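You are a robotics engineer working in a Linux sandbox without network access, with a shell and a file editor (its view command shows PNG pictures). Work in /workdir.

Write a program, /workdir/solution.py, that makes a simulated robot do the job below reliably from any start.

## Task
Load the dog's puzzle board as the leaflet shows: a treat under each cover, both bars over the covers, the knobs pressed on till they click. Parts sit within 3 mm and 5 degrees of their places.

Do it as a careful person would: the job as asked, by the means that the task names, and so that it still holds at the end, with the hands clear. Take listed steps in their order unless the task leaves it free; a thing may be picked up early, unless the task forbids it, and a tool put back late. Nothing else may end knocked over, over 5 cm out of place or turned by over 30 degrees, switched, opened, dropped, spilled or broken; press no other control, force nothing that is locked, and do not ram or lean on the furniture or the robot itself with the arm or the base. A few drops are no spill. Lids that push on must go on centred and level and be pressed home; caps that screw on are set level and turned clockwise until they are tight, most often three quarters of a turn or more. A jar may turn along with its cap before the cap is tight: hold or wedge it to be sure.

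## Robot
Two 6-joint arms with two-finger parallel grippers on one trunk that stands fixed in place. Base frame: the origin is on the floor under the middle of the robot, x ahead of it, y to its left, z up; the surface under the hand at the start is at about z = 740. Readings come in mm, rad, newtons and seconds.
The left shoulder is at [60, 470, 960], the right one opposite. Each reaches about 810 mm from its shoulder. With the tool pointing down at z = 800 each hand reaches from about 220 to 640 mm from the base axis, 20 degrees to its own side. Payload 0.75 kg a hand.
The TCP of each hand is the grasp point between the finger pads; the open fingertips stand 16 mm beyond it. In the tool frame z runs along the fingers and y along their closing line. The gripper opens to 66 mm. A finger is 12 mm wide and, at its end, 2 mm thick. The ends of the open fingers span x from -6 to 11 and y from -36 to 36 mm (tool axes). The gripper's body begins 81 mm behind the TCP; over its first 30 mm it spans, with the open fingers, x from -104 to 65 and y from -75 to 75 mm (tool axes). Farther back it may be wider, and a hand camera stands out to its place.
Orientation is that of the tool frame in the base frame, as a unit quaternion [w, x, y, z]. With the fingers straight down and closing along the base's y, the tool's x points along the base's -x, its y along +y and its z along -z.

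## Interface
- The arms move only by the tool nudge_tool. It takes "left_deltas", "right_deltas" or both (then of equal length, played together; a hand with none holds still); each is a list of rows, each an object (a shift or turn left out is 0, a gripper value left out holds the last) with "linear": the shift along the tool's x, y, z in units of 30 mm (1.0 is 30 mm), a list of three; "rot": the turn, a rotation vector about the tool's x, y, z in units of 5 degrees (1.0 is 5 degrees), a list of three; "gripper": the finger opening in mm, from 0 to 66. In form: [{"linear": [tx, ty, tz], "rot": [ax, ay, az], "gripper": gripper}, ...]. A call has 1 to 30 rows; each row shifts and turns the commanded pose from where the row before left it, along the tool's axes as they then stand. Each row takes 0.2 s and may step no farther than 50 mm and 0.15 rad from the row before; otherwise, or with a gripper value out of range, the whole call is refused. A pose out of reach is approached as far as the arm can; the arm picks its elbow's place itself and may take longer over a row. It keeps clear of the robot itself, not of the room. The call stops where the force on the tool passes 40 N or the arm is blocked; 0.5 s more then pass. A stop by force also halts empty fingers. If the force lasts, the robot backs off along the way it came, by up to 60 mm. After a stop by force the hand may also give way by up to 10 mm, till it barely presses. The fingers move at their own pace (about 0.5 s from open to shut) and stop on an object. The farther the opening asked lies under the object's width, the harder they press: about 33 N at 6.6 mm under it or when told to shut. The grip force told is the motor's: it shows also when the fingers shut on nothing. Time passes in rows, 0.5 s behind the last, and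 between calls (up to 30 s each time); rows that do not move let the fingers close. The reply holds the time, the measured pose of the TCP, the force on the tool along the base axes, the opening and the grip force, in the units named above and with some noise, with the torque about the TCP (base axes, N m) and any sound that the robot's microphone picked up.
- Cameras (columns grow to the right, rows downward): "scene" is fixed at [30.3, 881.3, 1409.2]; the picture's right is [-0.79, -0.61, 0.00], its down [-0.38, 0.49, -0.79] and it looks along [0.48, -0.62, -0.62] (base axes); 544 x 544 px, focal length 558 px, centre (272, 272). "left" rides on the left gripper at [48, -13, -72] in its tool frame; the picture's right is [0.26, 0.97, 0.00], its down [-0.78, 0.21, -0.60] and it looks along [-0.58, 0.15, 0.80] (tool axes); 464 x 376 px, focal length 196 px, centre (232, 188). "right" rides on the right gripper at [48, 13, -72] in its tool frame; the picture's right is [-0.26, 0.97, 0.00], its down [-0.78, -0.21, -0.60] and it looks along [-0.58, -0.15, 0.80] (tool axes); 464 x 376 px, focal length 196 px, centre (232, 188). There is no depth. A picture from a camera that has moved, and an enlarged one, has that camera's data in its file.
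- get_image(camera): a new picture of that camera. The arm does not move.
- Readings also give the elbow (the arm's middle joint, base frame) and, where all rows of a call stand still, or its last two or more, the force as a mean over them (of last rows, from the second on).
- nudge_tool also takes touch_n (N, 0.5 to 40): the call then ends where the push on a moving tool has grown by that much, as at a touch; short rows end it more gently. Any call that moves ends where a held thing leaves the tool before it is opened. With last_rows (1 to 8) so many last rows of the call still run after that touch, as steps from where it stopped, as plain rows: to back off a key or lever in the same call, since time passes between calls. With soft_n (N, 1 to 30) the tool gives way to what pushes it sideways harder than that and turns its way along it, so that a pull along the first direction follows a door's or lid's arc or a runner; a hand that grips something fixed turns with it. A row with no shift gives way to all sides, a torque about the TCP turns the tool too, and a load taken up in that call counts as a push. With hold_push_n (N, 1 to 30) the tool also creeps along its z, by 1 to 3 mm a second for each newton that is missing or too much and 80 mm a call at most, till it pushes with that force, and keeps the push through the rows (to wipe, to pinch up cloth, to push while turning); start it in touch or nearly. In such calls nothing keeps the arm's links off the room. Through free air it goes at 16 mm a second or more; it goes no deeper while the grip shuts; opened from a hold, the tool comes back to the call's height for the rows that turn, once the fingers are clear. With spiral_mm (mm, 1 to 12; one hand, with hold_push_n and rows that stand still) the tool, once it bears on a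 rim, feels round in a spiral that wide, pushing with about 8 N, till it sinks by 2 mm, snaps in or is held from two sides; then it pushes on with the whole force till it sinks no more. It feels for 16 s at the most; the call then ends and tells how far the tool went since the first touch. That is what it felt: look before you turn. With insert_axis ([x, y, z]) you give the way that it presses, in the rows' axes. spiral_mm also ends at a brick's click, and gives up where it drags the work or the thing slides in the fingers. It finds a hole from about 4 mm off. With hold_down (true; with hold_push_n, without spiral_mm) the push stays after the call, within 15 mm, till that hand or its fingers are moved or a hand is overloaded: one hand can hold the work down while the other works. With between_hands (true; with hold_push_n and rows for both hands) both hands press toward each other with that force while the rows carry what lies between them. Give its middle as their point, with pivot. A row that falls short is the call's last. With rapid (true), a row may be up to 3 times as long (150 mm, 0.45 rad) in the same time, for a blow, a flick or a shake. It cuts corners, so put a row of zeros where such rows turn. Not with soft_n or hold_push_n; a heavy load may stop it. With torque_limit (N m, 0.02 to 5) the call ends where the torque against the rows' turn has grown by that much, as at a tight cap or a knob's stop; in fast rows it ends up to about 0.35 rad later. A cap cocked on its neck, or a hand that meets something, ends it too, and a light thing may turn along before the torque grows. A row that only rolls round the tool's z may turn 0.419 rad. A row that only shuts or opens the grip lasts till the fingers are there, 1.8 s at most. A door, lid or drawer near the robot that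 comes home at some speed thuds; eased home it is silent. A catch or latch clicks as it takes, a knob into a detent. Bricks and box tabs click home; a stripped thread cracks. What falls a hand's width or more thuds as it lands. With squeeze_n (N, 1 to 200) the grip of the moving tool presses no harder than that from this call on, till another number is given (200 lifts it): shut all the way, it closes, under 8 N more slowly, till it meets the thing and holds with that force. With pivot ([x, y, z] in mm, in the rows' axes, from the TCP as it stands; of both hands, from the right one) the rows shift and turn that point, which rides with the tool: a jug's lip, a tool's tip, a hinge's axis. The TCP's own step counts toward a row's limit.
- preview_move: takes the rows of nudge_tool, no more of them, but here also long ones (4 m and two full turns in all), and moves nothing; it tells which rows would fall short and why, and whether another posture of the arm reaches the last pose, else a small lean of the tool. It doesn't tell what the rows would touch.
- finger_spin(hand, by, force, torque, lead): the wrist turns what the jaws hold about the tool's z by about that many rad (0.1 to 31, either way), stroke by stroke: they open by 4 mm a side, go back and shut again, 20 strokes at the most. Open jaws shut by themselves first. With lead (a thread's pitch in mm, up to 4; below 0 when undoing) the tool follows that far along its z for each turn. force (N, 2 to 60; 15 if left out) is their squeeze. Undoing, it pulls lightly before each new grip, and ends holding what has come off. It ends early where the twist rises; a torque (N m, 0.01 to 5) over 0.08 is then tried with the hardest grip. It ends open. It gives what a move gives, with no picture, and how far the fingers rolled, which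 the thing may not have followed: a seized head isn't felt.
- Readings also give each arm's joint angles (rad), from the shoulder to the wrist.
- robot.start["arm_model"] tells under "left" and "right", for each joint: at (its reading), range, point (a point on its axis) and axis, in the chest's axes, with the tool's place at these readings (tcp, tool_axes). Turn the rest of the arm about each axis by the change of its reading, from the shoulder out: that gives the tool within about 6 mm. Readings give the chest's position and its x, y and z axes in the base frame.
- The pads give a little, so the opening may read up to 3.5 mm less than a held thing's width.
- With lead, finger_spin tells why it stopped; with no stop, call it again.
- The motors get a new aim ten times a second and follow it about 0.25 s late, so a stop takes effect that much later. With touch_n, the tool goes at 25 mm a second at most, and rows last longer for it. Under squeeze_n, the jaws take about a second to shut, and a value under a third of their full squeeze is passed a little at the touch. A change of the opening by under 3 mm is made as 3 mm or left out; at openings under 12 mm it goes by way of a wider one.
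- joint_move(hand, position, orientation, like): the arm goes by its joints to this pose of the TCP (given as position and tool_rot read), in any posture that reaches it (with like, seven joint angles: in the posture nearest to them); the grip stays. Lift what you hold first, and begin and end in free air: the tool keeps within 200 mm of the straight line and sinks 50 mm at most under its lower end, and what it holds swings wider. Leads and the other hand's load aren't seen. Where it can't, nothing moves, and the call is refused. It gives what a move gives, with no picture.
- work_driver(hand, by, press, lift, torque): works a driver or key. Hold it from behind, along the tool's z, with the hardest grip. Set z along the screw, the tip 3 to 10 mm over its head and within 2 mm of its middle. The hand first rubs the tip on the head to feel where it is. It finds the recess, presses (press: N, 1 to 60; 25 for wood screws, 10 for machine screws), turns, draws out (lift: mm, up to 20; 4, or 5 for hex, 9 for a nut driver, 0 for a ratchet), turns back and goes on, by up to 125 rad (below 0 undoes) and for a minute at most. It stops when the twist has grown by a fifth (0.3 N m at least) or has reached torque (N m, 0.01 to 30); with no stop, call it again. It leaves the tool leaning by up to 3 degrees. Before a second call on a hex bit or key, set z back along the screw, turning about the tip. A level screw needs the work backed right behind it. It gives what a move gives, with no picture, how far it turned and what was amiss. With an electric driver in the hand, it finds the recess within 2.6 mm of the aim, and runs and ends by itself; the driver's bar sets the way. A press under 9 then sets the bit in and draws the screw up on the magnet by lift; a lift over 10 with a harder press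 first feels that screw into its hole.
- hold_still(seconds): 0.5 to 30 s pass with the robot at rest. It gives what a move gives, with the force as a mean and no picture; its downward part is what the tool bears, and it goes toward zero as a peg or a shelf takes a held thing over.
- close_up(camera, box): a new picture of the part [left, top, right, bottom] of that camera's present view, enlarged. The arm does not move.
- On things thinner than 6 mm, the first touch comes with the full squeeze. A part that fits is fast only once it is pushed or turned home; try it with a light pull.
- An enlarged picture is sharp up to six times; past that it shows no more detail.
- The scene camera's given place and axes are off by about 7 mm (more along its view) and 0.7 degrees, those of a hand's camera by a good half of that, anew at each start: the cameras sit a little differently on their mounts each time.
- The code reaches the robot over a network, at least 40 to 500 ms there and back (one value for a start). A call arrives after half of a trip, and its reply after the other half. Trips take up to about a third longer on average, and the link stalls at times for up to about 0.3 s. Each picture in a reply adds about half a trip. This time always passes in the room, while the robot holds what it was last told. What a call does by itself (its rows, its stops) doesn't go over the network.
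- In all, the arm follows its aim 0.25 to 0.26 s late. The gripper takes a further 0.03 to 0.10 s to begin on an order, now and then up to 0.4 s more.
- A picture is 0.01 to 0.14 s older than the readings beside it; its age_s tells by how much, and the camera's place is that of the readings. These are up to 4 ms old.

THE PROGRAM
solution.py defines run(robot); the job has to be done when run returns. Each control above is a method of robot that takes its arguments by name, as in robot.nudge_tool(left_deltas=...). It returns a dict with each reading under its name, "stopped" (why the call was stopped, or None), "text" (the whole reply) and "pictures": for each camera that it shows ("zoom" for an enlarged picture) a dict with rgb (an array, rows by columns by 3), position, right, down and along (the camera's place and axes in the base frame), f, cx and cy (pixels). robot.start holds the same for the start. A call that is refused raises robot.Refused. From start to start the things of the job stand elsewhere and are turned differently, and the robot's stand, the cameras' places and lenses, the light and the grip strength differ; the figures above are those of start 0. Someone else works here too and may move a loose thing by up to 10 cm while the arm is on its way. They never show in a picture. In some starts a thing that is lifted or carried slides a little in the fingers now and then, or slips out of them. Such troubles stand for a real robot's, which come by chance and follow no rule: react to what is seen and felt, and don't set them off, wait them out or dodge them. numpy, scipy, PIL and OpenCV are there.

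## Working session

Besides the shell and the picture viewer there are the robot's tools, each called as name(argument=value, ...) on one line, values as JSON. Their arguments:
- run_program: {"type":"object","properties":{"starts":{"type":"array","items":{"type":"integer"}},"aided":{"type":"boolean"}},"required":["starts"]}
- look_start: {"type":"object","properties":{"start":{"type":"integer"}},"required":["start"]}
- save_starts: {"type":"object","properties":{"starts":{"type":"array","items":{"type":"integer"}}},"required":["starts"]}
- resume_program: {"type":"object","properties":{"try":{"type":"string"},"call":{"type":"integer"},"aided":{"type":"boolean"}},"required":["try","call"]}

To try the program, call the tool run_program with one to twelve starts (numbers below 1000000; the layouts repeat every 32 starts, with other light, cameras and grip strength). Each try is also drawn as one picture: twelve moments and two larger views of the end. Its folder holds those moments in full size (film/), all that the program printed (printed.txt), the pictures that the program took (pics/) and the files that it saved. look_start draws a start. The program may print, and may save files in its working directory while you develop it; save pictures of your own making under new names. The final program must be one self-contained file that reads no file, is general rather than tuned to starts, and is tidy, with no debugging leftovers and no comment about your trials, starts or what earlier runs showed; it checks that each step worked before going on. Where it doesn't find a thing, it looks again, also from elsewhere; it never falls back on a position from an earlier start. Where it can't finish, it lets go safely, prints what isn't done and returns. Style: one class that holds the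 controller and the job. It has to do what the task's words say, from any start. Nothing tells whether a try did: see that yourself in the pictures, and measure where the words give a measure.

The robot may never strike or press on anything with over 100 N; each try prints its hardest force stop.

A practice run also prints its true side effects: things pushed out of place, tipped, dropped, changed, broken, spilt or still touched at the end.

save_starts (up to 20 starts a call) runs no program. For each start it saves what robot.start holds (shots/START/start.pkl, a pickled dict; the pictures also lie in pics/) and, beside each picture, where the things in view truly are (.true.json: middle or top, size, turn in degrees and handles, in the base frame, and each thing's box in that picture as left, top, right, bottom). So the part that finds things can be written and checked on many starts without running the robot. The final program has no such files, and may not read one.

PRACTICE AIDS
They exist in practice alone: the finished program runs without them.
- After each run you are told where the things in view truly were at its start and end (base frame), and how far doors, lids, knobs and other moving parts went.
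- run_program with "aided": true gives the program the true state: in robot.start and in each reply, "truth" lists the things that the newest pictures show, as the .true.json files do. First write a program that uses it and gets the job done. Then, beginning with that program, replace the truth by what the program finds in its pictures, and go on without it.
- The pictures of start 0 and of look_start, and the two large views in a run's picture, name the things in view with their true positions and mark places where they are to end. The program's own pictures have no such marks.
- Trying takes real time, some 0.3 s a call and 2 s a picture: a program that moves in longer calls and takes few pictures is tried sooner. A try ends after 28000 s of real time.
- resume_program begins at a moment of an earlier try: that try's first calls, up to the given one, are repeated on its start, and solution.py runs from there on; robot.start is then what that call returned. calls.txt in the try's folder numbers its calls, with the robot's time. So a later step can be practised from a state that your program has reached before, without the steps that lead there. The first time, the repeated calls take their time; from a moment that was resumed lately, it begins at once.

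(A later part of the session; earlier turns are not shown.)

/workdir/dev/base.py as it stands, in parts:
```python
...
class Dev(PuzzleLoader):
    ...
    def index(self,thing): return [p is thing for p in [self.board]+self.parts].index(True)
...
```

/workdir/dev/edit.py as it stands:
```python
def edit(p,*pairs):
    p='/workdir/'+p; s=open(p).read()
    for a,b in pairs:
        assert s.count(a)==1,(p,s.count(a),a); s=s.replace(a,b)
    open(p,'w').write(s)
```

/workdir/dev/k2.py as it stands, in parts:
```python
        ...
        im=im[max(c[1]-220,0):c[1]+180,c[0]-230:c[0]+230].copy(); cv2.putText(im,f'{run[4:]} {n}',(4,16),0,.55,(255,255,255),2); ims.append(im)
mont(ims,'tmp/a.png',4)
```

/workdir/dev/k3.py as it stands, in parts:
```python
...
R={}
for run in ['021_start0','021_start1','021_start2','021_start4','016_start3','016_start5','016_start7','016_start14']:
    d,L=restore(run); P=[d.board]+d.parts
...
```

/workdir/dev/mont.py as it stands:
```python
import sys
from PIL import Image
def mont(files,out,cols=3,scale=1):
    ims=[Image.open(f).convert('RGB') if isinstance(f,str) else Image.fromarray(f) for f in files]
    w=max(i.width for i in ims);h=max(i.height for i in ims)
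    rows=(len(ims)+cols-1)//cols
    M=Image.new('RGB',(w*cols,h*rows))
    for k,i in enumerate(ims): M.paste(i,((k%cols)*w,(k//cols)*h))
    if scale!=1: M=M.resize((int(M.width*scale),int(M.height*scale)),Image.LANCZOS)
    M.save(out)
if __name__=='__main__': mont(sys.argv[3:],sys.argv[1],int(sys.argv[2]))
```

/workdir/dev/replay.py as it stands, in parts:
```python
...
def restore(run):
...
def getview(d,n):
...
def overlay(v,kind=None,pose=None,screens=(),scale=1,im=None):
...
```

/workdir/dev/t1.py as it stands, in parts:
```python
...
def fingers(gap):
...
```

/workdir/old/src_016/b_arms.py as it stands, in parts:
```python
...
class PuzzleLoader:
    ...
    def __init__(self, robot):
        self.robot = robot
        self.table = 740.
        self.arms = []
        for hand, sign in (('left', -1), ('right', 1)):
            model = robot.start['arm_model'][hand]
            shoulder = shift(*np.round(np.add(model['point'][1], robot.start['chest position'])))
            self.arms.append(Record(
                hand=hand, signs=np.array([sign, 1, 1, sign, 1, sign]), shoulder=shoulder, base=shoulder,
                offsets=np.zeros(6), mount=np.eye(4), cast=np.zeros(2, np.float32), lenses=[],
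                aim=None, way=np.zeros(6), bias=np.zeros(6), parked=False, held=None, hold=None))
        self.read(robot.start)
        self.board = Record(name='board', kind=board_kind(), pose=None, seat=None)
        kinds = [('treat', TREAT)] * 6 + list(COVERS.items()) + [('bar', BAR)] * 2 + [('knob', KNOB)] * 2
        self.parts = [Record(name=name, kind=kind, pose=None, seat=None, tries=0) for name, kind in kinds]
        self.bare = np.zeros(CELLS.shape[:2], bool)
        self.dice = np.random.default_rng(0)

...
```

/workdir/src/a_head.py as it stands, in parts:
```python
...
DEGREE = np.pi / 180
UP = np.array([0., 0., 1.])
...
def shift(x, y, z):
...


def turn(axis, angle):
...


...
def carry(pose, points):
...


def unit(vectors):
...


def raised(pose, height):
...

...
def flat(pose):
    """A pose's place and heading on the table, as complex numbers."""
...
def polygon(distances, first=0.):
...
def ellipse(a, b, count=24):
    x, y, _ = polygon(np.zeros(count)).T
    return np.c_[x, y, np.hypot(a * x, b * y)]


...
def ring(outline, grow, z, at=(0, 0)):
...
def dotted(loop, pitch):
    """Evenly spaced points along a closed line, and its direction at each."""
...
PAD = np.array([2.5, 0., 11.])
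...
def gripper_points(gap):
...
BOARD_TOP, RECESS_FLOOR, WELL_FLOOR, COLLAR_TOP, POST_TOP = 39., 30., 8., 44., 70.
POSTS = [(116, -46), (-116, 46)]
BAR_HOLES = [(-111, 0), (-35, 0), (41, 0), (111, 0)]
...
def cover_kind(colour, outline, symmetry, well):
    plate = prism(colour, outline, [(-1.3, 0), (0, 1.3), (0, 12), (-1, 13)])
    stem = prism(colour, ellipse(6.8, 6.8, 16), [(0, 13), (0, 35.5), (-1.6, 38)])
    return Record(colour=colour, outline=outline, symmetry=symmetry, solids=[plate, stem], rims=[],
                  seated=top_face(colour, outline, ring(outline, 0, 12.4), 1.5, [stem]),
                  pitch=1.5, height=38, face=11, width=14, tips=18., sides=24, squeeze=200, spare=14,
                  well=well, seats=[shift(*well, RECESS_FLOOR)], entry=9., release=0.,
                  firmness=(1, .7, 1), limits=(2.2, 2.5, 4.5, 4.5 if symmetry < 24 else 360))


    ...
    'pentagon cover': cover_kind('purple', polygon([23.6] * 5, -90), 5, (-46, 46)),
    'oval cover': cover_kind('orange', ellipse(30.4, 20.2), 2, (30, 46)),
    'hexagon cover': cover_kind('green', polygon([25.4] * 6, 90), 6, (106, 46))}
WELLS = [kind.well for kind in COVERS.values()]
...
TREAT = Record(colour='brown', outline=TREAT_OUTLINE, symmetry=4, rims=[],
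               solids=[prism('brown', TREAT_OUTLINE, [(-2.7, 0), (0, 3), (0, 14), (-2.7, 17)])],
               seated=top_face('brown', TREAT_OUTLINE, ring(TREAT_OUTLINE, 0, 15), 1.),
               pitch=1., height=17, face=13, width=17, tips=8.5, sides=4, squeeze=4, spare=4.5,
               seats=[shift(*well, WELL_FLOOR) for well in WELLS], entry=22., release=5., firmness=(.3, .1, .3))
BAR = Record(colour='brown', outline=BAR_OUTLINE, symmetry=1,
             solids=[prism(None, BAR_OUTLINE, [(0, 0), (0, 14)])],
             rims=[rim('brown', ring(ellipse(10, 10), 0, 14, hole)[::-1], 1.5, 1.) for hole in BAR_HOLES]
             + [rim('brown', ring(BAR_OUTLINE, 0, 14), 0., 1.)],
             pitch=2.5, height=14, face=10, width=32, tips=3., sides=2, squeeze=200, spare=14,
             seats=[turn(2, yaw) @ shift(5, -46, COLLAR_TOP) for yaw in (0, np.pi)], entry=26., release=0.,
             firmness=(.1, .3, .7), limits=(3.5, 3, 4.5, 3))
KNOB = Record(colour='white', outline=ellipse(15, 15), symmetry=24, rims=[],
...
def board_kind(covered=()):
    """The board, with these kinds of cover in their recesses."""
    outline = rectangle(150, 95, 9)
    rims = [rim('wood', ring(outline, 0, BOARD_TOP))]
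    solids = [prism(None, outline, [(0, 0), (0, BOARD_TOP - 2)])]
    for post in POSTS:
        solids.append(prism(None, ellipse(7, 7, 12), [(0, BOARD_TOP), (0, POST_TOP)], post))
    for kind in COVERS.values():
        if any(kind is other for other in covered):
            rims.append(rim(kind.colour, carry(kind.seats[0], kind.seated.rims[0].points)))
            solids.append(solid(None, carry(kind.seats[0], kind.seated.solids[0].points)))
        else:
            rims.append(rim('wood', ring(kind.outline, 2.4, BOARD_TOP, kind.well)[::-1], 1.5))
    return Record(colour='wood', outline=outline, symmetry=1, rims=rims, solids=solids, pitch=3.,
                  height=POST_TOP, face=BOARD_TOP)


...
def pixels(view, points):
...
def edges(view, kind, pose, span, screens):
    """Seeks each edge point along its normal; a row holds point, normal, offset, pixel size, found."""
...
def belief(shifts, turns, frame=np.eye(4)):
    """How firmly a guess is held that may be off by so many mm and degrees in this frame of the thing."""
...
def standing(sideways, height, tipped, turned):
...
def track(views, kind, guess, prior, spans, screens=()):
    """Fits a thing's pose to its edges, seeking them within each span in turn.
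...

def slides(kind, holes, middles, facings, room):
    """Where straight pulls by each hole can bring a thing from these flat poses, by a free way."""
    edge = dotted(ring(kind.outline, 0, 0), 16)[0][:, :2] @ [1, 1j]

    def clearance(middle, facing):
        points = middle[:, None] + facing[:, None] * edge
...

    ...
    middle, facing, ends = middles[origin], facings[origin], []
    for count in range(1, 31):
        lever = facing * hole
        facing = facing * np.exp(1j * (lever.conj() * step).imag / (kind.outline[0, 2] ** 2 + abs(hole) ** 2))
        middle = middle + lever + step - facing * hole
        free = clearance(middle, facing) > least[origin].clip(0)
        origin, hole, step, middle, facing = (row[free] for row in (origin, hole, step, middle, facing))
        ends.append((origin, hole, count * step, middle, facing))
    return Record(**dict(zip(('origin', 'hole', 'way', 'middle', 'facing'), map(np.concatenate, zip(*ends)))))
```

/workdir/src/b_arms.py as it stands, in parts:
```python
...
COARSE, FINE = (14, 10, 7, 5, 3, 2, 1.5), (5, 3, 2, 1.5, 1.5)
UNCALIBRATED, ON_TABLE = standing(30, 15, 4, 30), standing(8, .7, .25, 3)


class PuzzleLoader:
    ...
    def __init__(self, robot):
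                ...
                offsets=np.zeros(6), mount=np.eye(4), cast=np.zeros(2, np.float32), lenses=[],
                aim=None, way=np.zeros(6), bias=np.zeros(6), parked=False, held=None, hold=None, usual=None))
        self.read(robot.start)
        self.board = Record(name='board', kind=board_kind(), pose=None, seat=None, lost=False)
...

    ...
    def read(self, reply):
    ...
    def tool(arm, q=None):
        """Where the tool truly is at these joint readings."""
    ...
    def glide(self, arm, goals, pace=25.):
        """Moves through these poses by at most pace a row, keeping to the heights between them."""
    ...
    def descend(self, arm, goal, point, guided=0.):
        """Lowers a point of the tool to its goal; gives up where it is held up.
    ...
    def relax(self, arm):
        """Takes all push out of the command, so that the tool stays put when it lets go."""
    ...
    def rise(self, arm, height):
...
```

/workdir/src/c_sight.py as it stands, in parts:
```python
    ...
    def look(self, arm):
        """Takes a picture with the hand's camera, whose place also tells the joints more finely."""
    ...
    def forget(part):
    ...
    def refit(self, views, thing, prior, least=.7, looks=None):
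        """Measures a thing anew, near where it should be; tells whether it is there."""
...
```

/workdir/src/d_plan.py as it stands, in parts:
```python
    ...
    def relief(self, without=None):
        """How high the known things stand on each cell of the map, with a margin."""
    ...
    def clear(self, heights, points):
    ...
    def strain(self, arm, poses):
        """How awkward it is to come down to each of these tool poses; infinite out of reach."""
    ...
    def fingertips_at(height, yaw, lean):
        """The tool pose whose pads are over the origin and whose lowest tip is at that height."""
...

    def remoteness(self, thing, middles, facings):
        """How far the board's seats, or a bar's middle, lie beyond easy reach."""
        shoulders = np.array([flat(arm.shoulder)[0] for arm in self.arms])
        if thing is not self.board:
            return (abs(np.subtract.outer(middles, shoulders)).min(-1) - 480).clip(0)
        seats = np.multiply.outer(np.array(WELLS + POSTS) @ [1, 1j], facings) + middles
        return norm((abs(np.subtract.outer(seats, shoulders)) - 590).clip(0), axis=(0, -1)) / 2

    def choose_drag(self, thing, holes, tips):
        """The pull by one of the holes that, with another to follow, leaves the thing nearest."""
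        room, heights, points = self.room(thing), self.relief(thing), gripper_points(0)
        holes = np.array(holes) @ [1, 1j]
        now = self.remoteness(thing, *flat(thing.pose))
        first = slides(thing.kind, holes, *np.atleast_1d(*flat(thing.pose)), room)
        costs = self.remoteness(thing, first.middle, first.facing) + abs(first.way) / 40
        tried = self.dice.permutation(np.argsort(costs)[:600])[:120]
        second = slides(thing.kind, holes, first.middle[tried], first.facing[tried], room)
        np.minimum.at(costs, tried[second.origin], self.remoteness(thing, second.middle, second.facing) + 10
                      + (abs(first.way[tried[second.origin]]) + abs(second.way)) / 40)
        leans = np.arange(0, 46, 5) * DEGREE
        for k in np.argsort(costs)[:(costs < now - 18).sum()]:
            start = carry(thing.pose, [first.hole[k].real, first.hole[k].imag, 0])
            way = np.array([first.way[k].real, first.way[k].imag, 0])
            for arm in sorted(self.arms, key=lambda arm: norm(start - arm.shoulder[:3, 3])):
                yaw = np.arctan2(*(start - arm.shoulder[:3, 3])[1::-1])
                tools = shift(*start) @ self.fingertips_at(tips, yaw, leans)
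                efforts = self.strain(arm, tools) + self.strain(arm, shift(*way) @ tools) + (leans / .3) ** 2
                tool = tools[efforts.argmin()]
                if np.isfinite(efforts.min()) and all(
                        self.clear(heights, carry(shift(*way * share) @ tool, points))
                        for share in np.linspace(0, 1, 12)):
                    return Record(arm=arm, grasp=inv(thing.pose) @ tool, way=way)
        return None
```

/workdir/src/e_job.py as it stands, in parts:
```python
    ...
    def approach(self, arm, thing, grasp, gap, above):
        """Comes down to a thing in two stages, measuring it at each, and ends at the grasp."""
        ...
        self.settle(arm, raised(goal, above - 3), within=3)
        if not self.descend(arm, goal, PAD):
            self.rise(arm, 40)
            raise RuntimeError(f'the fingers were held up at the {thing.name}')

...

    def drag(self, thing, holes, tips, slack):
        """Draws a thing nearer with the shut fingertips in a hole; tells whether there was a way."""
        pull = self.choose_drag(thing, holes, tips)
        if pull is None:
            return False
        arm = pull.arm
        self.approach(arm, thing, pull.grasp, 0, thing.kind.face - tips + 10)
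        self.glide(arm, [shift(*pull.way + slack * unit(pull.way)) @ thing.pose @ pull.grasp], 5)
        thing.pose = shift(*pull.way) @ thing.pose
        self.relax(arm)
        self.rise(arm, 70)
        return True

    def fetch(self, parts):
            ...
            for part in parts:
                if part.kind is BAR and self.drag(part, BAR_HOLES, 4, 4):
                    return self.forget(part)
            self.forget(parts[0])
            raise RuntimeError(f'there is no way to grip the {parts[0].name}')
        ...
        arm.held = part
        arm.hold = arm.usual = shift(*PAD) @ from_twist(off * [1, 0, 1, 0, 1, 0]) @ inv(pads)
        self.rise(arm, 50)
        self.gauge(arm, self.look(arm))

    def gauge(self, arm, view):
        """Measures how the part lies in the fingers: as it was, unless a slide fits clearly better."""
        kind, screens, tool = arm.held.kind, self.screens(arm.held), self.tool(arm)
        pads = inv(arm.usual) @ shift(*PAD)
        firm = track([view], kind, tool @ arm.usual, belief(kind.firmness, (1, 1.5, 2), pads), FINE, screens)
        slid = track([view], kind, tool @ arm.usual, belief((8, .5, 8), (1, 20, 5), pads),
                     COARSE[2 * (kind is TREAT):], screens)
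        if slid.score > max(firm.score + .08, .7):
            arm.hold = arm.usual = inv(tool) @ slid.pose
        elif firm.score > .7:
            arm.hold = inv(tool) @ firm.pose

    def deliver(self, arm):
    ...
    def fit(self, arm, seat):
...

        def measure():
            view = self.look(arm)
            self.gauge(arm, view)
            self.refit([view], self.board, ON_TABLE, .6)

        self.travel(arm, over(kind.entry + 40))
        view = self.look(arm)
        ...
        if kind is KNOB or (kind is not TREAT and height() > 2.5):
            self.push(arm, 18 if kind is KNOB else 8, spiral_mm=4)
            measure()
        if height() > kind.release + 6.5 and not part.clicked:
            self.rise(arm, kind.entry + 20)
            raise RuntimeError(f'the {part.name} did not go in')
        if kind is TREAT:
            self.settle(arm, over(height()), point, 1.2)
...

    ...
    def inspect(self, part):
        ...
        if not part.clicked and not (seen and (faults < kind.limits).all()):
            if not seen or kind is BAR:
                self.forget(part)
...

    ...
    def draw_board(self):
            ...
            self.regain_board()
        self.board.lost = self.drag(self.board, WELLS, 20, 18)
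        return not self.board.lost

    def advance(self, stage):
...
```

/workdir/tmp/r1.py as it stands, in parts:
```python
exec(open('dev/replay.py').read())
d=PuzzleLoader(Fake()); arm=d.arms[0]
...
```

```bash
cd /workdir && python3 - <<'E'
exec(open('dev/edit.py').read())
edit('src/a_head.py',("""    x, y, _ = polygon(np.zeros(count)).T
    return np.c_[x, y, np.hypot(a * x, b * y)]
""","""    sides = polygon(np.ones(count), 180 / count) * [b, a, a * b]
    return sides / norm(sides[:, :2], axis=1, keepdims=True)
"""))
E
cat > dev/k4.py <<'E'
exec(open('dev/replay.py').read())
sets=[]
for run,ns in (('021_start0',(479,)),('021_start1',(324,)),('021_start2',(451,)),('021_start4',(433,460))):
    d,L=restore(run)
    for n in ns:
        v=getview(d,n); k,g,p,_,sc=next(f for f in v.fits if f[0]); sets.append((v,p,inv(p)@d.tool(v.arm,v.q)@shift(*PAD)))
for cnt in (12,14,16,18,20,24,48):
  for a,b in ((30.1,20.3),(30.4,20.6),(30.4,20.2)):
    K=cover_kind('orange',ellipse(a,b,cnt),2,(30,46)); out=[]; R=[]
    for v,p,pads in sets:
        f=track([v],K,p,belief((3,.7,2),(1,1.5,8),pads),(5,3,2,1.5,1.5,1.5,1.5))
        E=edges(v,K,f.pose,1.5,()); r=E[E[:,8]>0,6]; R.append(np.median(abs(r))); out.append(f'{f.score:.2f} {np.median(abs(r)):.2f} {r.mean():.2f}')
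    print(cnt,a,b,round(np.mean(R),3),out)
E
python3 dev/k4.py
```

```text
12 30.1 20.3 0.26 ['0.92 0.28 -0.01', '0.90 0.32 -0.15', '0.90 0.20 -0.15', '0.92 0.20 -0.05', '0.93 0.30 -0.13']
12 30.4 20.6 0.279 ['0.90 0.34 -0.07', '0.93 0.29 -0.15', '0.90 0.21 -0.19', '0.92 0.23 -0.07', '0.91 0.32 -0.13']
12 30.4 20.2 0.276 ['0.94 0.28 0.01', '0.89 0.32 -0.16', '0.90 0.19 -0.16', '0.92 0.24 -0.08', '0.90 0.36 -0.06']
14 30.1 20.3 0.209 ['0.92 0.21 -0.05', '0.90 0.19 -0.11', '0.85 0.23 -0.18', '0.90 0.17 -0.08', '0.97 0.24 -0.07']
14 30.4 20.6 0.215 ['0.91 0.21 -0.10', '0.91 0.20 -0.11', '0.90 0.27 -0.18', '0.93 0.17 -0.08', '0.96 0.23 -0.13']
14 30.4 20.2 0.21 ['0.94 0.20 -0.04', '0.92 0.24 -0.13', '0.86 0.23 -0.18', '0.92 0.14 -0.10', '0.93 0.24 -0.09']
16 30.1 20.3 0.165 ['0.90 0.17 -0.08', '0.94 0.13 -0.01', '0.90 0.19 -0.13', '0.90 0.14 -0.10', '0.96 0.21 -0.06']
16 30.4 20.6 0.181 ['0.91 0.20 -0.10', '0.92 0.13 -0.10', '0.90 0.21 -0.14', '0.92 0.14 -0.10', '0.97 0.23 -0.08']
16 30.4 20.2 0.199 ['0.91 0.22 -0.07', '0.93 0.17 -0.05', '0.86 0.19 -0.13', '0.93 0.14 -0.09', '0.93 0.29 -0.07']
18 30.1 20.3 0.164 ['0.90 0.18 -0.08', '0.91 0.17 -0.10', '0.88 0.15 -0.17', '0.91 0.13 -0.09', '0.94 0.19 -0.12']
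18 30.4 20.6 0.151 ['0.90 0.16 -0.12', '0.91 0.12 -0.09', '0.89 0.19 -0.21', '0.92 0.13 -0.09', '0.96 0.16 -0.12']
18 30.4 20.2 0.152 ['0.90 0.15 -0.08', '0.93 0.18 -0.04', '0.89 0.14 -0.15', '0.92 0.10 -0.09', '0.96 0.18 -0.13']
20 30.1 20.3 0.14 ['0.89 0.12 -0.11', '0.91 0.16 -0.05', '0.89 0.16 -0.13', '0.91 0.11 -0.10', '0.94 0.16 -0.13']
20 30.4 20.6 0.152 ['0.91 0.12 -0.15', '0.91 0.13 -0.12', '0.90 0.25 -0.17', '0.92 0.11 -0.11', '0.92 0.15 -0.17']
20 30.4 20.2 0.167 ['0.90 0.12 -0.11', '0.93 0.22 -0.07', '0.87 0.16 -0.14', '0.92 0.10 -0.10', '0.90 0.23 -0.12']
24 30.1 20.3 0.135 ['0.91 0.09 -0.10', '0.93 0.16 -0.05', '0.86 0.14 -0.17', '0.90 0.11 -0.10', '0.94 0.16 -0.09']
24 30.4 20.6 0.143 ['0.92 0.12 -0.13', '0.86 0.13 -0.13', '0.90 0.18 -0.15', '0.91 0.12 -0.11', '0.96 0.15 -0.12']
24 30.4 20.2 0.147 ['0.92 0.10 -0.08', '0.93 0.21 -0.04', '0.88 0.13 -0.15', '0.91 0.10 -0.09', '0.90 0.19 -0.13']
48 30.1 20.3 0.133 ['0.91 0.11 -0.10', '0.93 0.17 -0.02', '0.87 0.13 -0.14', '0.92 0.10 -0.07', '0.92 0.17 -0.10']
48 30.4 20.6 0.132 ['0.90 0.10 -0.13', '0.91 0.13 -0.07', '0.90 0.16 -0.16', '0.92 0.11 -0.07', '0.95 0.16 -0.18']
48 30.4 20.2 0.166 ['0.91 0.11 -0.09', '0.93 0.28 -0.04', '0.89 0.12 -0.12', '0.92 0.10 -0.07', '0.90 0.23 -0.14']
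```

```bash
cd /workdir && cat > dev/k4.py <<'E'
exec(open('dev/replay.py').read())
ims=[]
K=cover_kind('orange',ellipse(30.2,20.4,32),2,(30,46))
for run,ns in (('021_start0',(479,)),('021_start1',(324,)),('021_start2',(451,)),('021_start4',(433,))):
    d,L=restore(run)
    for n in ns:
        v=getview(d,n); k,g,p,_,sc=next(f for f in v.fits if f[0]); pads=inv(p)@d.tool(v.arm,v.q)@shift(*PAD)
        f=track([v],K,p,belief((3,.7,2),(1,1.5,8),pads),(5,3,2,1.5,1.5,1.5,1.5))
        im=overlay(v,K,f.pose,(),4); c=np.int32(pixels(v,carry(g,[0,0,8]))*4)
        E=edges(v,K,f.pose,1.5,()); bad=~((E[:,8]>0)&(abs(E[:,6])<.5+.8*E[:,7])); print(n,len(E),f.score); print(E[bad][:,[0,1,2,6,7,8]])
        ims.append(im[max(c[1]-280,0):c[1]+240,c[0]-230:c[0]+230].copy())
mont(ims,'tmp/a.png',4)
E
python3 dev/k4.py
```

```text
479 77 0.935064935064935
[[28.04 -7.84  1.77 -0.98  0.42  1.  ]
 [29.07 -5.54  1.3  -1.57  0.41  1.  ]
 [29.69 -4.17  1.3  -1.86  0.4   1.  ]
 [29.95 -2.7   1.3  -1.77  0.39  1.  ]
 [30.17 -1.22  1.3  -1.94  0.39  1.  ]]
324 69 0.8732394366197183
[[ -2.18 -20.35  12.    -0.55   0.54   0.  ]
 [-29.9    3.08   1.3   -1.09   0.46   1.  ]
 [-30.11   1.6    1.3   -1.06   0.46   1.  ]
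 [-30.33   0.11   1.3   -1.08   0.46   1.  ]
 [-30.15  -1.37   1.3   -1.02   0.46   1.  ]
 [-29.93  -2.85   1.3   -1.37   0.46   1.  ]
 [-29.62  -4.31   1.3   -1.8    0.46   1.  ]]
451 80 0.8875
[[ 6.68 19.95  1.3  -1.31  0.54  1.  ]
 [ 5.2  20.15  1.3  -1.56  0.53  1.  ]
 [ 3.7  20.25  1.3  -1.79  0.52  1.  ]
 [ 2.2  20.35  1.3  -1.9   0.52  1.  ]
 [ 0.7  20.45  1.3  -2.    0.51  1.  ]
 [ 4.54 -2.57 38.   -0.02  0.47  0.  ]
 [ 5.06 -1.19 38.    1.11  0.47  0.  ]
 [ 5.25  0.28 38.    0.74  0.46  0.  ]
 [ 4.95  1.75 38.    0.54  0.46  0.  ]]
433 103 0.941747572815534
[[-21.2  -13.41  13.    -0.02   0.58   0.  ]
 [-19.93 -14.2   13.    -2.75   0.58   0.  ]
 [ 30.09   1.73  12.    -0.9    0.46   1.  ]
 [ 29.88   3.21  12.    -1.16   0.46   1.  ]
 [  1.46  -5.01  38.    -1.61   0.5    1.  ]
 [  2.8   -4.39  38.    -1.21   0.5    1.  ]]
```

View /workdir/tmp/a.png

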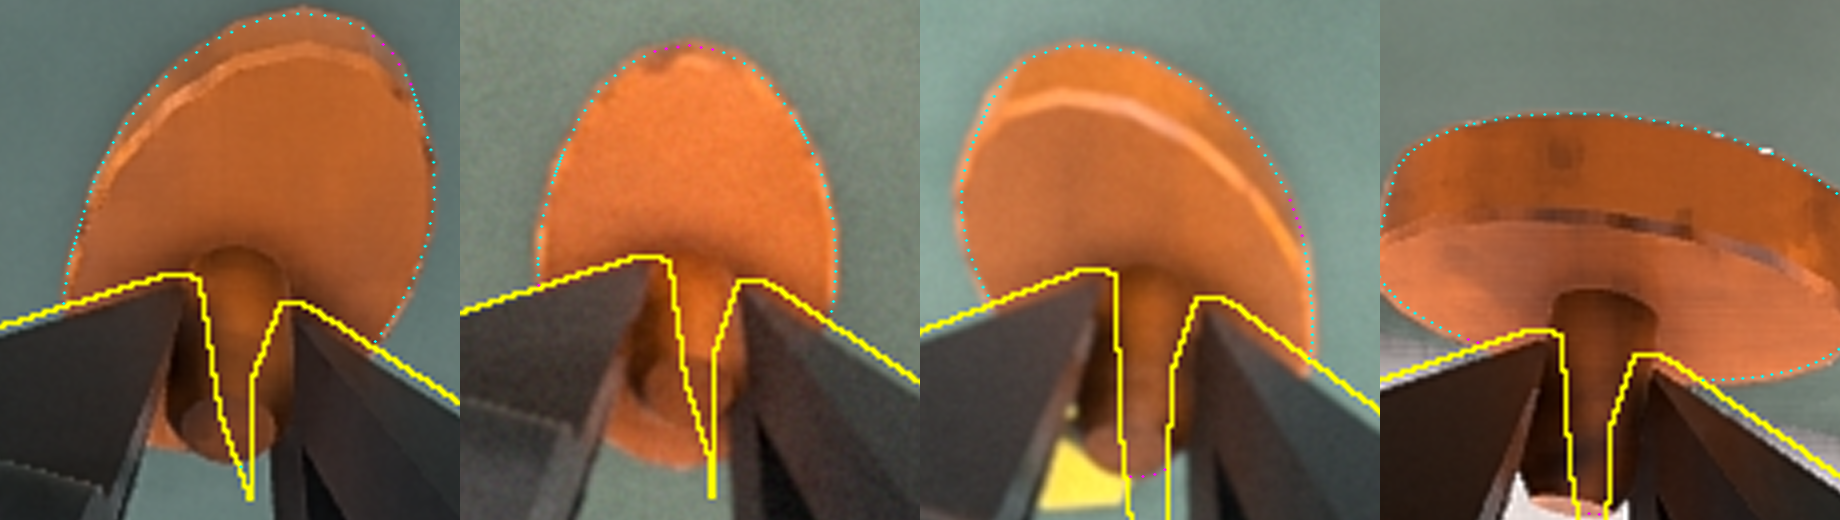

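```bash
cd /workdir && python3 dev/k1.py 'treat|square|bar|knob' 021_start0 021_start1 021_start2 021_start4 | cut -c1-130; grep -h "gauge.*treat" runs/021_start*/log.txt | awk '{print $1,$3,$4,$5}' | tr '\n' ';' | cut -c1-2500
```

```text
start0 185 treat           h   35 true-est(x,y,z) [-1.7 -0.4 -3.6] yaw  -0.7 tilt est 0 true 4
start0 207 treat           h   36 true-est(x,y,z) [ 0.2 -0.5 -1.4] yaw  -0.3 tilt est 0 true 1
start0 232 treat           h   34 true-est(x,y,z) [-0.7  0.1 -1.7] yaw  -0.3 tilt est 0 true 0
start0 254 treat           h   36 true-est(x,y,z) [-1.4 -0.1 -2.3] yaw  -0.2 tilt est 0 true 0
start0 280 treat           h   36 true-est(x,y,z) [-1.0  0.9 -2.4] yaw   0.1 tilt est 0 true 2
start0 350 treat           h   34 true-est(x,y,z) [-3.1  1.0 -2.6] yaw  -2.3 tilt est 2 true 2
start0 608 square cover    h   27 true-est(x,y,z) [-1.9  0.1 -3.0] yaw  -0.9 tilt est 13 true 0
start0 616 square cover    h    1 true-est(x,y,z) [-0.8 -0.0 -0.6] yaw   0.1 tilt est 1 true 0
start0 640 bar             h   39 true-est(x,y,z) [-0.1 -0.7 -0.6] yaw   0.1 tilt est 0 true 0
start0 675 bar             h   38 true-est(x,y,z) [ 0.8  0.6 -0.3] yaw   0.3 tilt est 0 true 1
start0 706 knob            h   27 true-est(x,y,z) [-1.5 -0.8  0.3] yaw   2.3 tilt est 0 true 1
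start0 713 knob            h    0 true-est(x,y,z) [-1.1 -0.0  0.0] yaw   1.8 tilt est 1 true 2
start0 738 knob            h   24 true-est(x,y,z) [ 152.8 -196.5  -23.8] yaw   2.3 tilt est 0 true 0
start0 745 knob            h    6 true-est(x,y,z) [ 157.8 -194.8   -4.5] yaw   4.9 tilt est 26 true 0
start1 92 treat           h   36 true-est(x,y,z) [0.4 0.4 0.1] yaw   0.1 tilt est 0 true 0
start1 136 treat           h   35 true-est(x,y,z) [-0.7  0.3 -1.4] yaw  -0.8 tilt est 0 true 0
start1 159 treat           h   35 true-est(x,y,z) [-0.5 -0.2 -1.4] yaw  -0.7 tilt est 0 true 0
start1 186 treat           h   38 true-est(x,y,z) [-1.1 -0.2 -1.3] yaw  -1.6 tilt est 0 true 0
start1 210 treat           h   36 true-est(x,y,z) [0.8 0.4 1.3] yaw   0.4 tilt est 0 true 0
start1 269 treat           h   37 true-est(x,y,z) [ 1.1 -0.1  0.4] yaw  -1.4 tilt est 10 true 10
start1 496 square cover    h   24 true-est(x,y,z) [2.8 2.7 2.5] yaw  -0.0 tilt est 0 true 3
start1 523 bar             h   40 true-est(x,y,z) [ 1.4  0.8 -0.1] yaw  -0.6 tilt est 0 true 1
start2 140 treat           h   36 true-est(x,y,z) [ 0.5  1.3 -0.9] yaw  -0.8 tilt est 1 true 1
start2 162 treat           h   38 true-est(x,y,z) [ 0.3  0.7 -1.3] yaw  -0.3 tilt est 6 true 1
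start2 185 treat           h   38 true-est(x,y,z) [-2.9  0.3 -2.7] yaw   0.1 tilt est 0 true 8
start2 216 treat           h   35 true-est(x,y,z) [ 0.4  0.6 -0.5] yaw   0.3 tilt est 0 true 0
start2 240 treat           h   36 true-est(x,y,z) [-1.0  0.3 -1.6] yaw  -1.2 tilt est 0 true 1
start2 290 treat           h   32 true-est(x,y,z) [-0.8  0.4  0.1] yaw  -1.3 tilt est 0 true 1
start2 398 square cover    h   24 true-est(x,y,z) [ 1.1 -0.1 -1.2] yaw  -0.2 tilt est 0 true 1
start2 548 bar             h   38 true-est(x,y,z) [2.5 1.2 0.7] yaw   0.8 tilt est 1 true 2
start2 557 bar             h    0 true-est(x,y,z) [-1.3 -0.4 -0.3] yaw  -0.3 tilt est 1 true 0
start4 97 treat           h   36 true-est(x,y,z) [-0.2  0.4 -2.6] yaw  -0.1 tilt est 0 true 0
start4 121 treat           h   40 true-est(x,y,z) [-2.5 -0.2 -4.5] yaw  -0.5 tilt est 3 true 1
start4 145 treat           h   39 true-est(x,y,z) [-1.4  0.1 -2.6] yaw  -0.1 tilt est 0 true 1
start4 170 treat           h   39 true-est(x,y,z) [-0.8  0.3 -2.9] yaw  -0.3 tilt est 1 true 1
start4 194 treat           h   39 true-est(x,y,z) [-2.2  0.0 -2.9] yaw   0.3 tilt est 0 true 1
start4 218 treat           h   40 true-est(x,y,z) [-1.9  0.2 -2.7] yaw  -0.0 tilt est 0 true 1
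start4 353 square cover    h   20 true-est(x,y,z) [ 0.8 -0.1  0.0] yaw  -0.4 tilt est 0 true 1
start4 603 bar             h   37 true-est(x,y,z) [ 1.7  0.1 -0.2] yaw   0.0 tilt est 1 true 1
[171] treat 0.93 [;[173] SLID treat 0.44;[183] treat 0.83 [-0.1;[185] treat 0.41 [-0.1;[203] treat 1.00 [-0.1;[205] treat 0.97 [-0.1;[207] treat 0.62 [-0.1;[228] treat 1.00 [-0.2;[230] treat 0.94 [-0.1;[232] treat 0.58 [-0.1;[250] treat 1.00 [-0.0;[252] treat 0.97 [-0.1;[254] treat 0.72 [-0.0;[275] SLID treat 0.64;[278] treat 0.92 [-0.0;[280] treat 0.72 [-0.1;[302] treat 0.94 [;[304] SLID treat 0.58;[345] treat 0.82 [-0.0;[348] treat 0.48 [;[350] SLID treat 0.65;[88] treat 0.72 [;[90] treat 0.72 [;[92] treat 0.30 [-0.0;[132] treat 1.00 [;[134] treat 0.68 [;[136] treat 0.40 [;[155] treat 1.00 [;[157] treat 0.85 [;[159] treat 0.36 [-0.0;[181] treat 0.98 [;[184] treat 0.89 [0.2;[186] treat 0.67 [;[206] treat 0.93 [;[208] treat 0.82 [;[210] treat 0.95 [;[231] treat 1.00 [;[265] SLID treat 0.51;[267] treat 0.76 [-0.0;[269] SLID treat 0.67;[136] treat 0.92 [;[138] treat 0.88 [;[140] treat 0.36 [-0.1;[158] treat 0.97 [;[160] treat 0.84 [;[162] SLID treat 0.70;[181] SLID treat 0.83;[183] treat 0.87 [-0.1;[185] treat 0.91 [;[212] treat 1.00 [;[214] treat 1.00 [;[216] treat 0.78 [;[236] treat 1.00 [;[238] treat 1.00 [;[240] treat 0.88 [;[262] treat 0.88 [-0.1;[285] SLID treat 0.74;[288] treat 0.79 [;[290] treat 0.76 [;[93] treat 1.00 [;[95] treat 0.97 [-0.0;[97] treat 0.70 [-0.0;[117] treat 0.67 [;[119] treat 0.96 [;[121] SLID treat 0.73;[141] treat 1.00 [;[143] treat 1.00 [;[145] treat 0.67 [;[166] treat 1.00 [;[168] treat 0.97 [;[170] treat 0.59 [;[190] treat 1.00 [;[192] treat 0.84 [-0.0;[194] treat 0.87 [;[213] treat 1.00 [;[216] treat 0.93 [;[218] treat 1.00 [;
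```

```bash
cd /workdir && grep -l "left the tool" runs/*/log.txt; for f in $(grep -l "left the tool" runs/*/log.txt); do echo == $f; grep -B9 -A3 "left the tool" $f | cut -c1-220 | head -30; done; ls runs | wc -l; for r in runs/*; do echo -n "$(basename $r):$(wc -l < $r/calls.txt) "; done
```

```text
runs/016_start5/log.txt
runs/016_start7/log.txt
runs/020_start3/log.txt
runs/021_start1/log.txt
== runs/016_start5/log.txt
   [486] refit bar True score 0.94 share 0.94 n1 moved [-0.0  0.3  0.1 -0.1 -0.0 -0.0] z -1.7
      [487] trim [-1.4 -0.3 -4.4 -0.2 -0.3  0.1] -> [ 0.6 -0.4  0.7 -0.2 -0.2 -0.0] dq [  1.9   4.9  11.7  -6.2 -17.6   7.4] daim [  0.0   7.8   0.0   8.7  -0.9 -10.8] F [1.0 0.0 2.0]
      [488] trim [ 0.6 -0.4 -8.6 -0.2 -0.2 -0.0] -> [ 1.4 -0.5  1.5 -0.2 -0.4 -0.1] dq [ -0.0  19.6   1.2  -2.1 -18.2   4.0] daim [  0.0  17.9   0.0 -16.9 -18.0  18.5] F [2.0 1.0 1.0]
      [489] trim [ 1.4 -0.5 -7.2 -0.2 -0.4 -0.1] -> [ 0.1  1.8  0.0  0.1 -0.1  0.1] dq [ -2.1  15.2   0.3 -19.0 -15.1  17.0] daim [  0.0  15.7   0.0 -16.3 -19.5  15.7] F [0.0 0.0 1.0]
   arrived [-0.1  1.8 -0.0 -0.1 -0.1  0.1]
      [490] grip 0 -> 31.4 25.4 moved [ 0.3 -0.8 -0.6]
      [491] glide right miss [-1.6 -0.5  0.5] q [ 0.5  0.7  1.4 -0.2  0.7 -2.5] dq [ 0.7 -7.5 13.2 -2.8 -8.9  0.5] way [-1.0 -1.0 -1.0  1.0  1.0 -1.0]
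   [492] refit bar True score 0.80 share 0.70 n2 moved [ 0.2 -2.3 -0.7 -1.5 -0.0 -0.1] z 47.2
[492] FIT bar right [-5.0 46.0 44.0] lean 20
   [494] TEXT stopped in row 13 (right hand): the held thing left the tool; the commanded pose is now the measured one | right joints allow a turn about the tool's z of: [1.396, -4.538] stopped in row 13 (right hand): th
[496] SETBACK the right arm was stopped: stopped in row 13 (right hand): the held thing left the tool; the commanded pose is now the measured one
[497] SETBACK the bar is not where it was
      [498] glide right miss [-0.5 -2.9 -1.3] q [-0.2 -0.2  2.1 -0.0  1.2 -0.0] dq [-11.2   4.4   0.1   1.7  -1.2 -13.8] way [-1.0 -1.0  1.0 -1.0  1.0 -1.0]
      [499] glide left miss [-1.7  0.3 -3.9] q [0.4 0.2 1.5 0.0 1.4 0.3] dq [ 4.2  0.1 13.2 -4.0 -9.7  7.7] way [ 1.0  1.0 -1.0  1.0  1.0  1.0]
== runs/016_start7/log.txt
   [608] refit board False score 0.41 share 0.17 n2 moved [-13.9  10.6   5.4  -0.1  -1.2  -0.9] z 3.9
[608] SETBACK the board is not to be seen
[608] FIT knob left [-116.0   46.0   58.0] lean 14
      [609] glide left miss [2.1 0.5 1.0] q [-1.1  0.4  1.8  0.1  0.8 -0.7] dq [ 2.6  1.0 -5.7  5.0  8.1 -4.4] way [-1.0  1.0  1.0  1.0 -1.0 -1.0]
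   [610] refit knob True score 0.99 share 1.06 n1 moved [-10.9   1.9   0.1   0.2   3.1   0.1] z 107.0
   [610] refit board False score 0.29 share 0.14 n2 moved [-11.6   0.8  -3.6   0.1   1.1   2.5] z -5.0
[610] SETBACK the board is not to be seen
[611] SETBACK the knob is not where it was
[611] APPROACH knob left at [619.3 316.4 740.4] -8 lean 5 gap 52 t 1029.4
   [612] TEXT stopped in row 10 (left hand): the held thing left the tool; the commanded pose is now the measured one | left joints allow a turn about the tool's z of: [3.491, -2.618] stops so far: 1, the hardest at 40 N
[614] SETBACK the left arm was stopped: stopped in row 10 (left hand): the held thing left the tool; the commanded pose is now the measured one
== runs/020_start3/log.txt
      [732] grip 42 -> 42.5 0.0 moved [0.5 0.0 2.7]
   [733] refit bar True score 0.94 share 0.97 n1 moved [ 0.9 -3.7  1.6  0.2  0.3  0.6] z -0.8
      [734] glide right miss [ 0.0 -1.6 -4.9] q [0.5 1.1 0.6 0.1 1.5 0.5] dq [ -2.7  -2.7  21.9   0.4 -22.0   0.9] way [ 1.0  1.0  1.0 -1.0 -1.0 -1.0]
   [735] refit bar True score 0.96 share 0.95 n1 moved [-0.2 -0.1  0.1  0.2 -0.3 -0.1] z -0.7
      [736] trim [ 0.3 -0.6 -7.6 -0.1  0.2 -0.5] -> [ 1.0 -1.1  1.4 -0.1  0.3  0.1] dq [  0.9   6.1  18.0   1.4 -26.5   8.2] daim [  0.0  12.8   0.0  -3.0 -11.3  15.3] F [4.0 1.0 2.0]
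      [737] trim [ 1.0 -1.1 -8.3 -0.1  0.3  0.1] -> [ 1.0  1.1  1.1  0.5  0.2 -0.1] dq [ 0.2 17.7 -3.5 -9.9 -8.0 -3.0] daim [  0.0  13.8   0.0  -6.7 -14.9 -10.0] F [-1.0  0.0  0.0]
      [738] trim [ 1.0  1.1 -7.2  0.5  0.2 -0.1] -> [ 0.3 -0.6  0.1  0.1  0.3 -0.1] dq [  0.4  14.6  -4.8   5.2 -14.9  -2.0] daim [  0.0  11.9   0.0   8.8 -18.2   0.0] F [-2.0 -2.0  1.0]
   arrived [ 0.3  0.7  0.2  0.2 -0.3 -0.1]
      [739] grip 0 -> 31.4 31.0 moved [ 0.4  0.5 -0.2]
   [740] TEXT stopped in row 6 (right hand): the held thing left the tool; the commanded pose is now the measured one | stopped in row 6 (right hand): the held thing left the tool; the commanded pose is now the measured 
[742] SETBACK the right arm was stopped: stopped in row 6 (right hand): the held thing left the tool; the commanded pose is now the measured one
[743] SETBACK the bar is not where it was
[743] SETBACK the right arm cannot reach there
[743] SETBACK the right arm cannot reach there
== runs/021_start1/log.txt
   [587] refit bar True score 0.79 share 0.79 n2 moved [-0.8 -0.2 -0.4 -0.5  0.3  0.1] z -2.1
      [588] trim [ -0.8  -1.4 -10.2  -0.6   0.6  -0.1] -> [-1.5 -1.9 -2.0 -0.3  1.0 -0.1] F [-2.0 -1.0  1.0]
      [589] trim [-1.5 -1.9 -6.1 -0.3  1.0 -0.1] -> [-0.0  0.6  0.7  0.6  0.5 -0.1] F [-5.0 -3.0  2.0]
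      [590] trim [-0.0  0.6 -5.4  0.6  0.5 -0.1] -> [-0.1 -1.4 -0.5  0.4  0.5  0.1] F [-1.0 -1.0  2.0]
   arrived [-0.5 -1.5 -0.3 -0.2  0.6  0.2]
      [591] grip 0 -> 31.2 32.8 moved [-0.1  0.2 -0.1]
      [592] glide right to [ 428.8 -163.2  810.4] miss [ 0.8 -1.6 -0.1] q [ 0.5  0.9  1.1  0.4  1.5 -2.5]
   [593] gauge  bar 0.56 [-0.0 -0.1 -0.7  0.2  0.3 -0.3] 0.55 [ 1.3  0.3 -2.6 -0.2  0.5  0.2]
[593] FIT bar right [-5.0 46.0 44.0] lean 29
   [594] TEXT stopped in row 20 (right hand): the held thing left the tool | 
[595] SETBACK a part has slipped out of the right hand
[595] SEARCH bar [418.6 -70.3 845.6] 0
      [596] glide right to [ 418.1 -107.3  996.7] miss [ 0.4  3.0 -5.3] q [ 0.8  0.6  1.0  0.0  1.6 -1.2]
36
002_start0:7 003_start0:45 004_start0:36 005_start3:18 006_start1:77 007_start0:197 007_start1:197 007_start4:197 007_start5:197 007_start7:197 007_start8:197 008_start4:6 008_start5:6 009_start5:170 010_start1:7 010_start8:7 011_start8:64 012_start10:140 012_start7:138 013_start10:208 014_start10:197 014_start4:185 015_start10:955 015_start4:434 016_start14:683 016_start3:633 016_start5:523 016_start7:614 017_start7:196 018_start7:101 019_start3:648 020_start3:743 021_start0:772 021_start1:763 021_start2:872 021_start4:785 
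```

```bash
cd /workdir && python3 - <<'E'
exec(open('dev/edit.py').read())
edit('src/a_head.py',
("ellipse(30.4, 20.2), 2","ellipse(30.2, 20.4), 2"),
("firmness=(1, .7, 1), limits=(2.2, 2.5, 4.5, 4.5 if symmetry < 24 else 360))","firmness=(1.5, .7, 1), limits=(2.5, 2.9, 7.5, 5.5 if symmetry < 24 else 360))"),
("firmness=(.1, .3, .7), limits=(3.5, 3, 4.5, 3))","firmness=(.1, .3, .7), limits=(6, 3.5, 6, 3),\n             pull=Record(holes=BAR_HOLES, tips=8., slack=4., reach=725.))"),
("""                  height=POST_TOP, face=BOARD_TOP)""","""                  height=POST_TOP, face=BOARD_TOP, pull=Record(holes=WELLS, tips=20., slack=18., reach=625.))"""),
("""def slides(kind, holes, middles, facings, room):
    \"\"\"Where straight pulls by each hole can bring a thing from these flat poses, by a free way.\"\"\"
    edge = dotted(ring(kind.outline, 0, 0), 16)[0][:, :2] @ [1, 1j]
""","""def slides(kind, middles, facings, room, shoulders):
    \"\"\"Where straight pulls by each hole can bring a thing from these flat poses, by a free way.\"\"\"
    edge = dotted(ring(kind.outline, 0, 0), 16)[0][:, :2] @ [1, 1j]
    holes = np.array(kind.pull.holes) @ [1, 1j]

    def reached(spots):
        distances = abs(spots[:, None] - shoulders)
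        return (distances > 240) & (distances < kind.pull.reach)
"""),
("""    for count in range(1, 31):
        lever = facing * hole
""","""    able = reached(middle + facing * hole)
    for count in range(1, 31):
        lever = facing * hole
"""),
("""        free = clearance(middle, facing) > least[origin].clip(0)
        origin, hole, step, middle, facing = (row[free] for row in (origin, hole, step, middle, facing))
        ends.append((origin, hole, count * step, middle, facing))
    return Record(**dict(zip(('origin', 'hole', 'way', 'middle', 'facing'), map(np.concatenate, zip(*ends)))))
""","""        able &= reached(middle + facing * hole)
        free = able.any(1) & (clearance(middle, facing) > least[origin].clip(0))
        origin, hole, step, middle, facing, able = (row[free] for row in (origin, hole, step, middle, facing, able))
        ends.append((origin, hole, count * step, middle, facing))
    columns = map(np.concatenate, zip(*ends[2:]))
    return Record(**dict(zip(('origin', 'hole', 'way', 'middle', 'facing'), columns)))
"""))
edit('src/b_arms.py',
("held=None, hold=None, usual=None))\n","held=None, hold=None))\n        self.shoulders = np.array([flat(arm.shoulder)[0] for arm in self.arms])\n"),
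("UNCALIBRATED, ON_TABLE = standing(30, 15, 4, 30), standing(8, .7, .25, 3)\n","UNCALIBRATED, ON_TABLE = standing(30, 15, 4, 30), standing(8, .7, .25, 3)\nLEVEL, ASKEW = standing(30, 1.5, 1, 30), standing(30, 15, 15, 30)\n"))
s=open('src/d_plan.py').read()
s=s[:s.index("    def remoteness")]+'''    def remoteness(self, thing, middles, facings):
        """How far the board's seats, or a bar's middle, lie beyond easy reach."""
        if thing is not self.board:
            return (abs(np.subtract.outer(middles, self.shoulders)).min(-1) - 480).clip(0)
        seats = np.multiply.outer(np.array(WELLS + POSTS) @ [1, 1j], facings) + middles
        return norm((abs(np.subtract.outer(seats, self.shoulders)) - 590).clip(0), axis=(0, -1)) / 2

    def choose_path(self, thing, start, way, tips):
        """An arm and its easiest poses for leading the shut fingertips along a straight way, or None."""
        heights, points, leans = self.relief(thing), gripper_points(0), np.arange(0, 51, 2.5) * DEGREE
        spots = start + np.outer(np.linspace(0, 1, 2 + int(norm(way) / 40)), way)
        for arm in sorted(self.arms, key=lambda arm: norm(start - arm.shoulder[:3, 3])):
            yaws = np.arctan2(*(spots - arm.shoulder[:3, 3]).T[1::-1])
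            tools = shift(*spots.T)[:, None] @ self.fingertips_at(tips, yaws[:, None], leans)
            efforts = self.strain(arm, tools) + (leans / .3) ** 2
            tools = tools[np.arange(len(spots)), efforts.argmin(1)]
            if np.isfinite(efforts.min(1)).all() and all(self.clear(heights, carry(tool, points)) for tool in tools):
                return Record(arm=arm, path=inv(thing.pose) @ tools)
        return None

    def choose_drag(self, thing):
        """The pull by one of its holes that, with another to follow, leaves the thing nearest."""
        kind, room = thing.kind, self.room(thing)
        now = self.remoteness(thing, *flat(thing.pose))
        first = slides(kind, *np.atleast_1d(*flat(thing.pose)), room, self.shoulders)
        costs = self.remoteness(thing, first.middle, first.facing) + abs(first.way) / 40
        tried = self.dice.permutation(np.argsort(costs)[:600])[:120]
        second = slides(kind, first.middle[tried], first.facing[tried], room, self.shoulders)
        np.minimum.at(costs, tried[second.origin], self.remoteness(thing, second.middle, second.facing) + 10
                      + (abs(first.way[tried[second.origin]]) + abs(second.way)) / 40)
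        for k in np.argsort(costs)[:min((costs < now - 18).sum(), 200)]:
            hole, way, end = (np.array([z[k].real, z[k].imag, 0]) for z in (first.hole, first.way, first.middle))
            pull = self.choose_path(thing, carry(thing.pose, hole), way + kind.pull.slack * unit(way), kind.pull.tips)
            if pull:
                pull.end = shift(*end + self.table * UP) @ turn(2, np.angle(first.facing[k]))
                return pull
        return None
'''
open('src/d_plan.py','w').write(s)
edit('src/e_job.py',
("""        if not self.descend(arm, goal, PAD):
            self.rise""","""        self.descend(arm, goal, PAD)
        if (self.tool(arm) - goal)[2, 3] > 5:
            self.rise"""),
("""    def drag(self, thing, holes, tips, slack):
        \"\"\"Draws a thing nearer with the shut fingertips in a hole; tells whether there was a way.\"\"\"
        pull = self.choose_drag(thing, holes, tips)
        if pull is None:
            return False
        arm = pull.arm
        self.approach(arm, thing, pull.grasp, 0, thing.kind.face - tips + 10)
        self.glide(arm, [shift(*pull.way + slack * unit(pull.way)) @ thing.pose @ pull.grasp], 5)
        thing.pose = shift(*pull.way) @ thing.pose
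        self.relax(arm)
        self.rise(arm, 70)
        return True
""","""    def drag(self, thing):
        \"\"\"Draws a thing nearer with the shut fingertips in a hole; tells whether there was a way.\"\"\"
        pull = self.choose_drag(thing)
        if pull is None:
            return False
        arm = pull.arm
        self.approach(arm, thing, pull.path[0], 0, thing.kind.face - thing.kind.pull.tips + 14)
        path, thing.pose = raised(thing.pose @ pull.path, -5), pull.end
        self.forget(thing)
        self.glide(arm, path, 5)
        self.relax(arm)
        self.rise(arm, 70)
        return True
"""),
("""                if part.kind is BAR and self.drag(part, BAR_HOLES, 4, 4):
                    return self.forget(part)
""","""                if part.kind is BAR and self.drag(part):
                    return
"""),
("arm.hold = arm.usual = shift(*PAD)","arm.hold = shift(*PAD)"),
("""        self.gauge(arm, self.look(arm))

    def gauge(self, arm, view):
        \"\"\"Measures how the part lies in the fingers: as it was, unless a slide fits clearly better.\"\"\"
        kind, screens, tool = arm.held.kind, self.screens(arm.held), self.tool(arm)
        pads = inv(arm.usual) @ shift(*PAD)
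        firm = track([view], kind, tool @ arm.usual, belief(kind.firmness, (1, 1.5, 2), pads), FINE, screens)
        slid = track([view], kind, tool @ arm.usual, belief((8, .5, 8), (1, 20, 5), pads),
                     COARSE[2 * (kind is TREAT):], screens)
        if slid.score > max(firm.score + .08, .7):
            arm.hold = arm.usual = inv(tool) @ slid.pose
        elif firm.score > .7:
            arm.hold = inv(tool) @ firm.pose
""","""        self.gauge(arm, self.look(arm), trusted=True)

    def gauge(self, arm, view, trusted=False):
        \"\"\"Measures how the part lies in the fingers.

        Over the board a glossy part's sides mirror the wood, so only a clear slide counts there.
        \"\"\"
        kind, screens, tool = arm.held.kind, self.screens(arm.held), self.tool(arm)
        trusted, pads = trusted or kind is BAR, inv(arm.hold) @ shift(*PAD)
        firm = track([view], kind, tool @ arm.hold, belief(kind.firmness, (1, 1.5, 4), pads), FINE, screens)
        slid = track([view], kind, tool @ arm.hold, belief((8, .5, 8), (1, 20, 5), pads),
                     COARSE[2 * (kind is TREAT):], screens)
        if slid.score > (max(firm.score + .08, .7) if trusted else max(firm.score + .2, .85)):
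            arm.hold = inv(tool) @ slid.pose
        elif trusted and firm.score > .7:
            arm.hold = inv(tool) @ firm.pose
"""),
("""        def measure():
            view = self.look(arm)
            self.gauge(arm, view)
            self.refit([view], self.board, ON_TABLE, .6)

""",""),
("""        measure()
        point = arm.hold[:3, 3]
""","""        view = self.look(arm)
        self.gauge(arm, view)
        self.refit([view], self.board, ON_TABLE, .6)
        point = arm.hold[:3, 3]
"""),
("""spiral_mm=4)
            measure()
""","""spiral_mm=4)
"""),
("""            self.rise(arm, kind.entry + 20)
            raise""","""            self.rise(arm, kind.entry + 20)
            part.seat = None
            raise"""),
("if not seen or kind is BAR:","if not seen:"),
("""        self.board.lost = self.drag(self.board, WELLS, 20, 18)
        return not self.board.lost
""","""        return not self.drag(self.board)
"""))
E
grep -n "lost\|forget" src/*.py
```

```text
src/b_arms.py:27:        self.board = Record(name='board', kind=board_kind(), pose=None, seat=None, lost=False)
src/b_arms.py:88:            self.forget(self.release(arm))
src/c_sight.py:126:    def forget(part):
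src/c_sight.py:142:        self.board.lost = not self.refit([view], self.board, ON_TABLE, .55)
src/c_sight.py:143:        if self.board.lost:
src/c_sight.py:194:                    self.forget(other)
src/c_sight.py:216:        self.board.lost = False
src/c_sight.py:224:            self.board.lost = False
src/e_job.py:16:                self.forget(thing)
src/e_job.py:42:        self.forget(thing)
src/e_job.py:59:            self.forget(parts[0])
src/e_job.py:68:            self.forget(part)
src/e_job.py:115:        self.forget(part)
src/e_job.py:159:            self.forget(part)
src/e_job.py:200:                self.forget(part)
src/e_job.py:211:        if self.board.lost:
src/e_job.py:219:                self.forget(self.release(arm))
src/e_job.py:224:        if self.board.lost:
```

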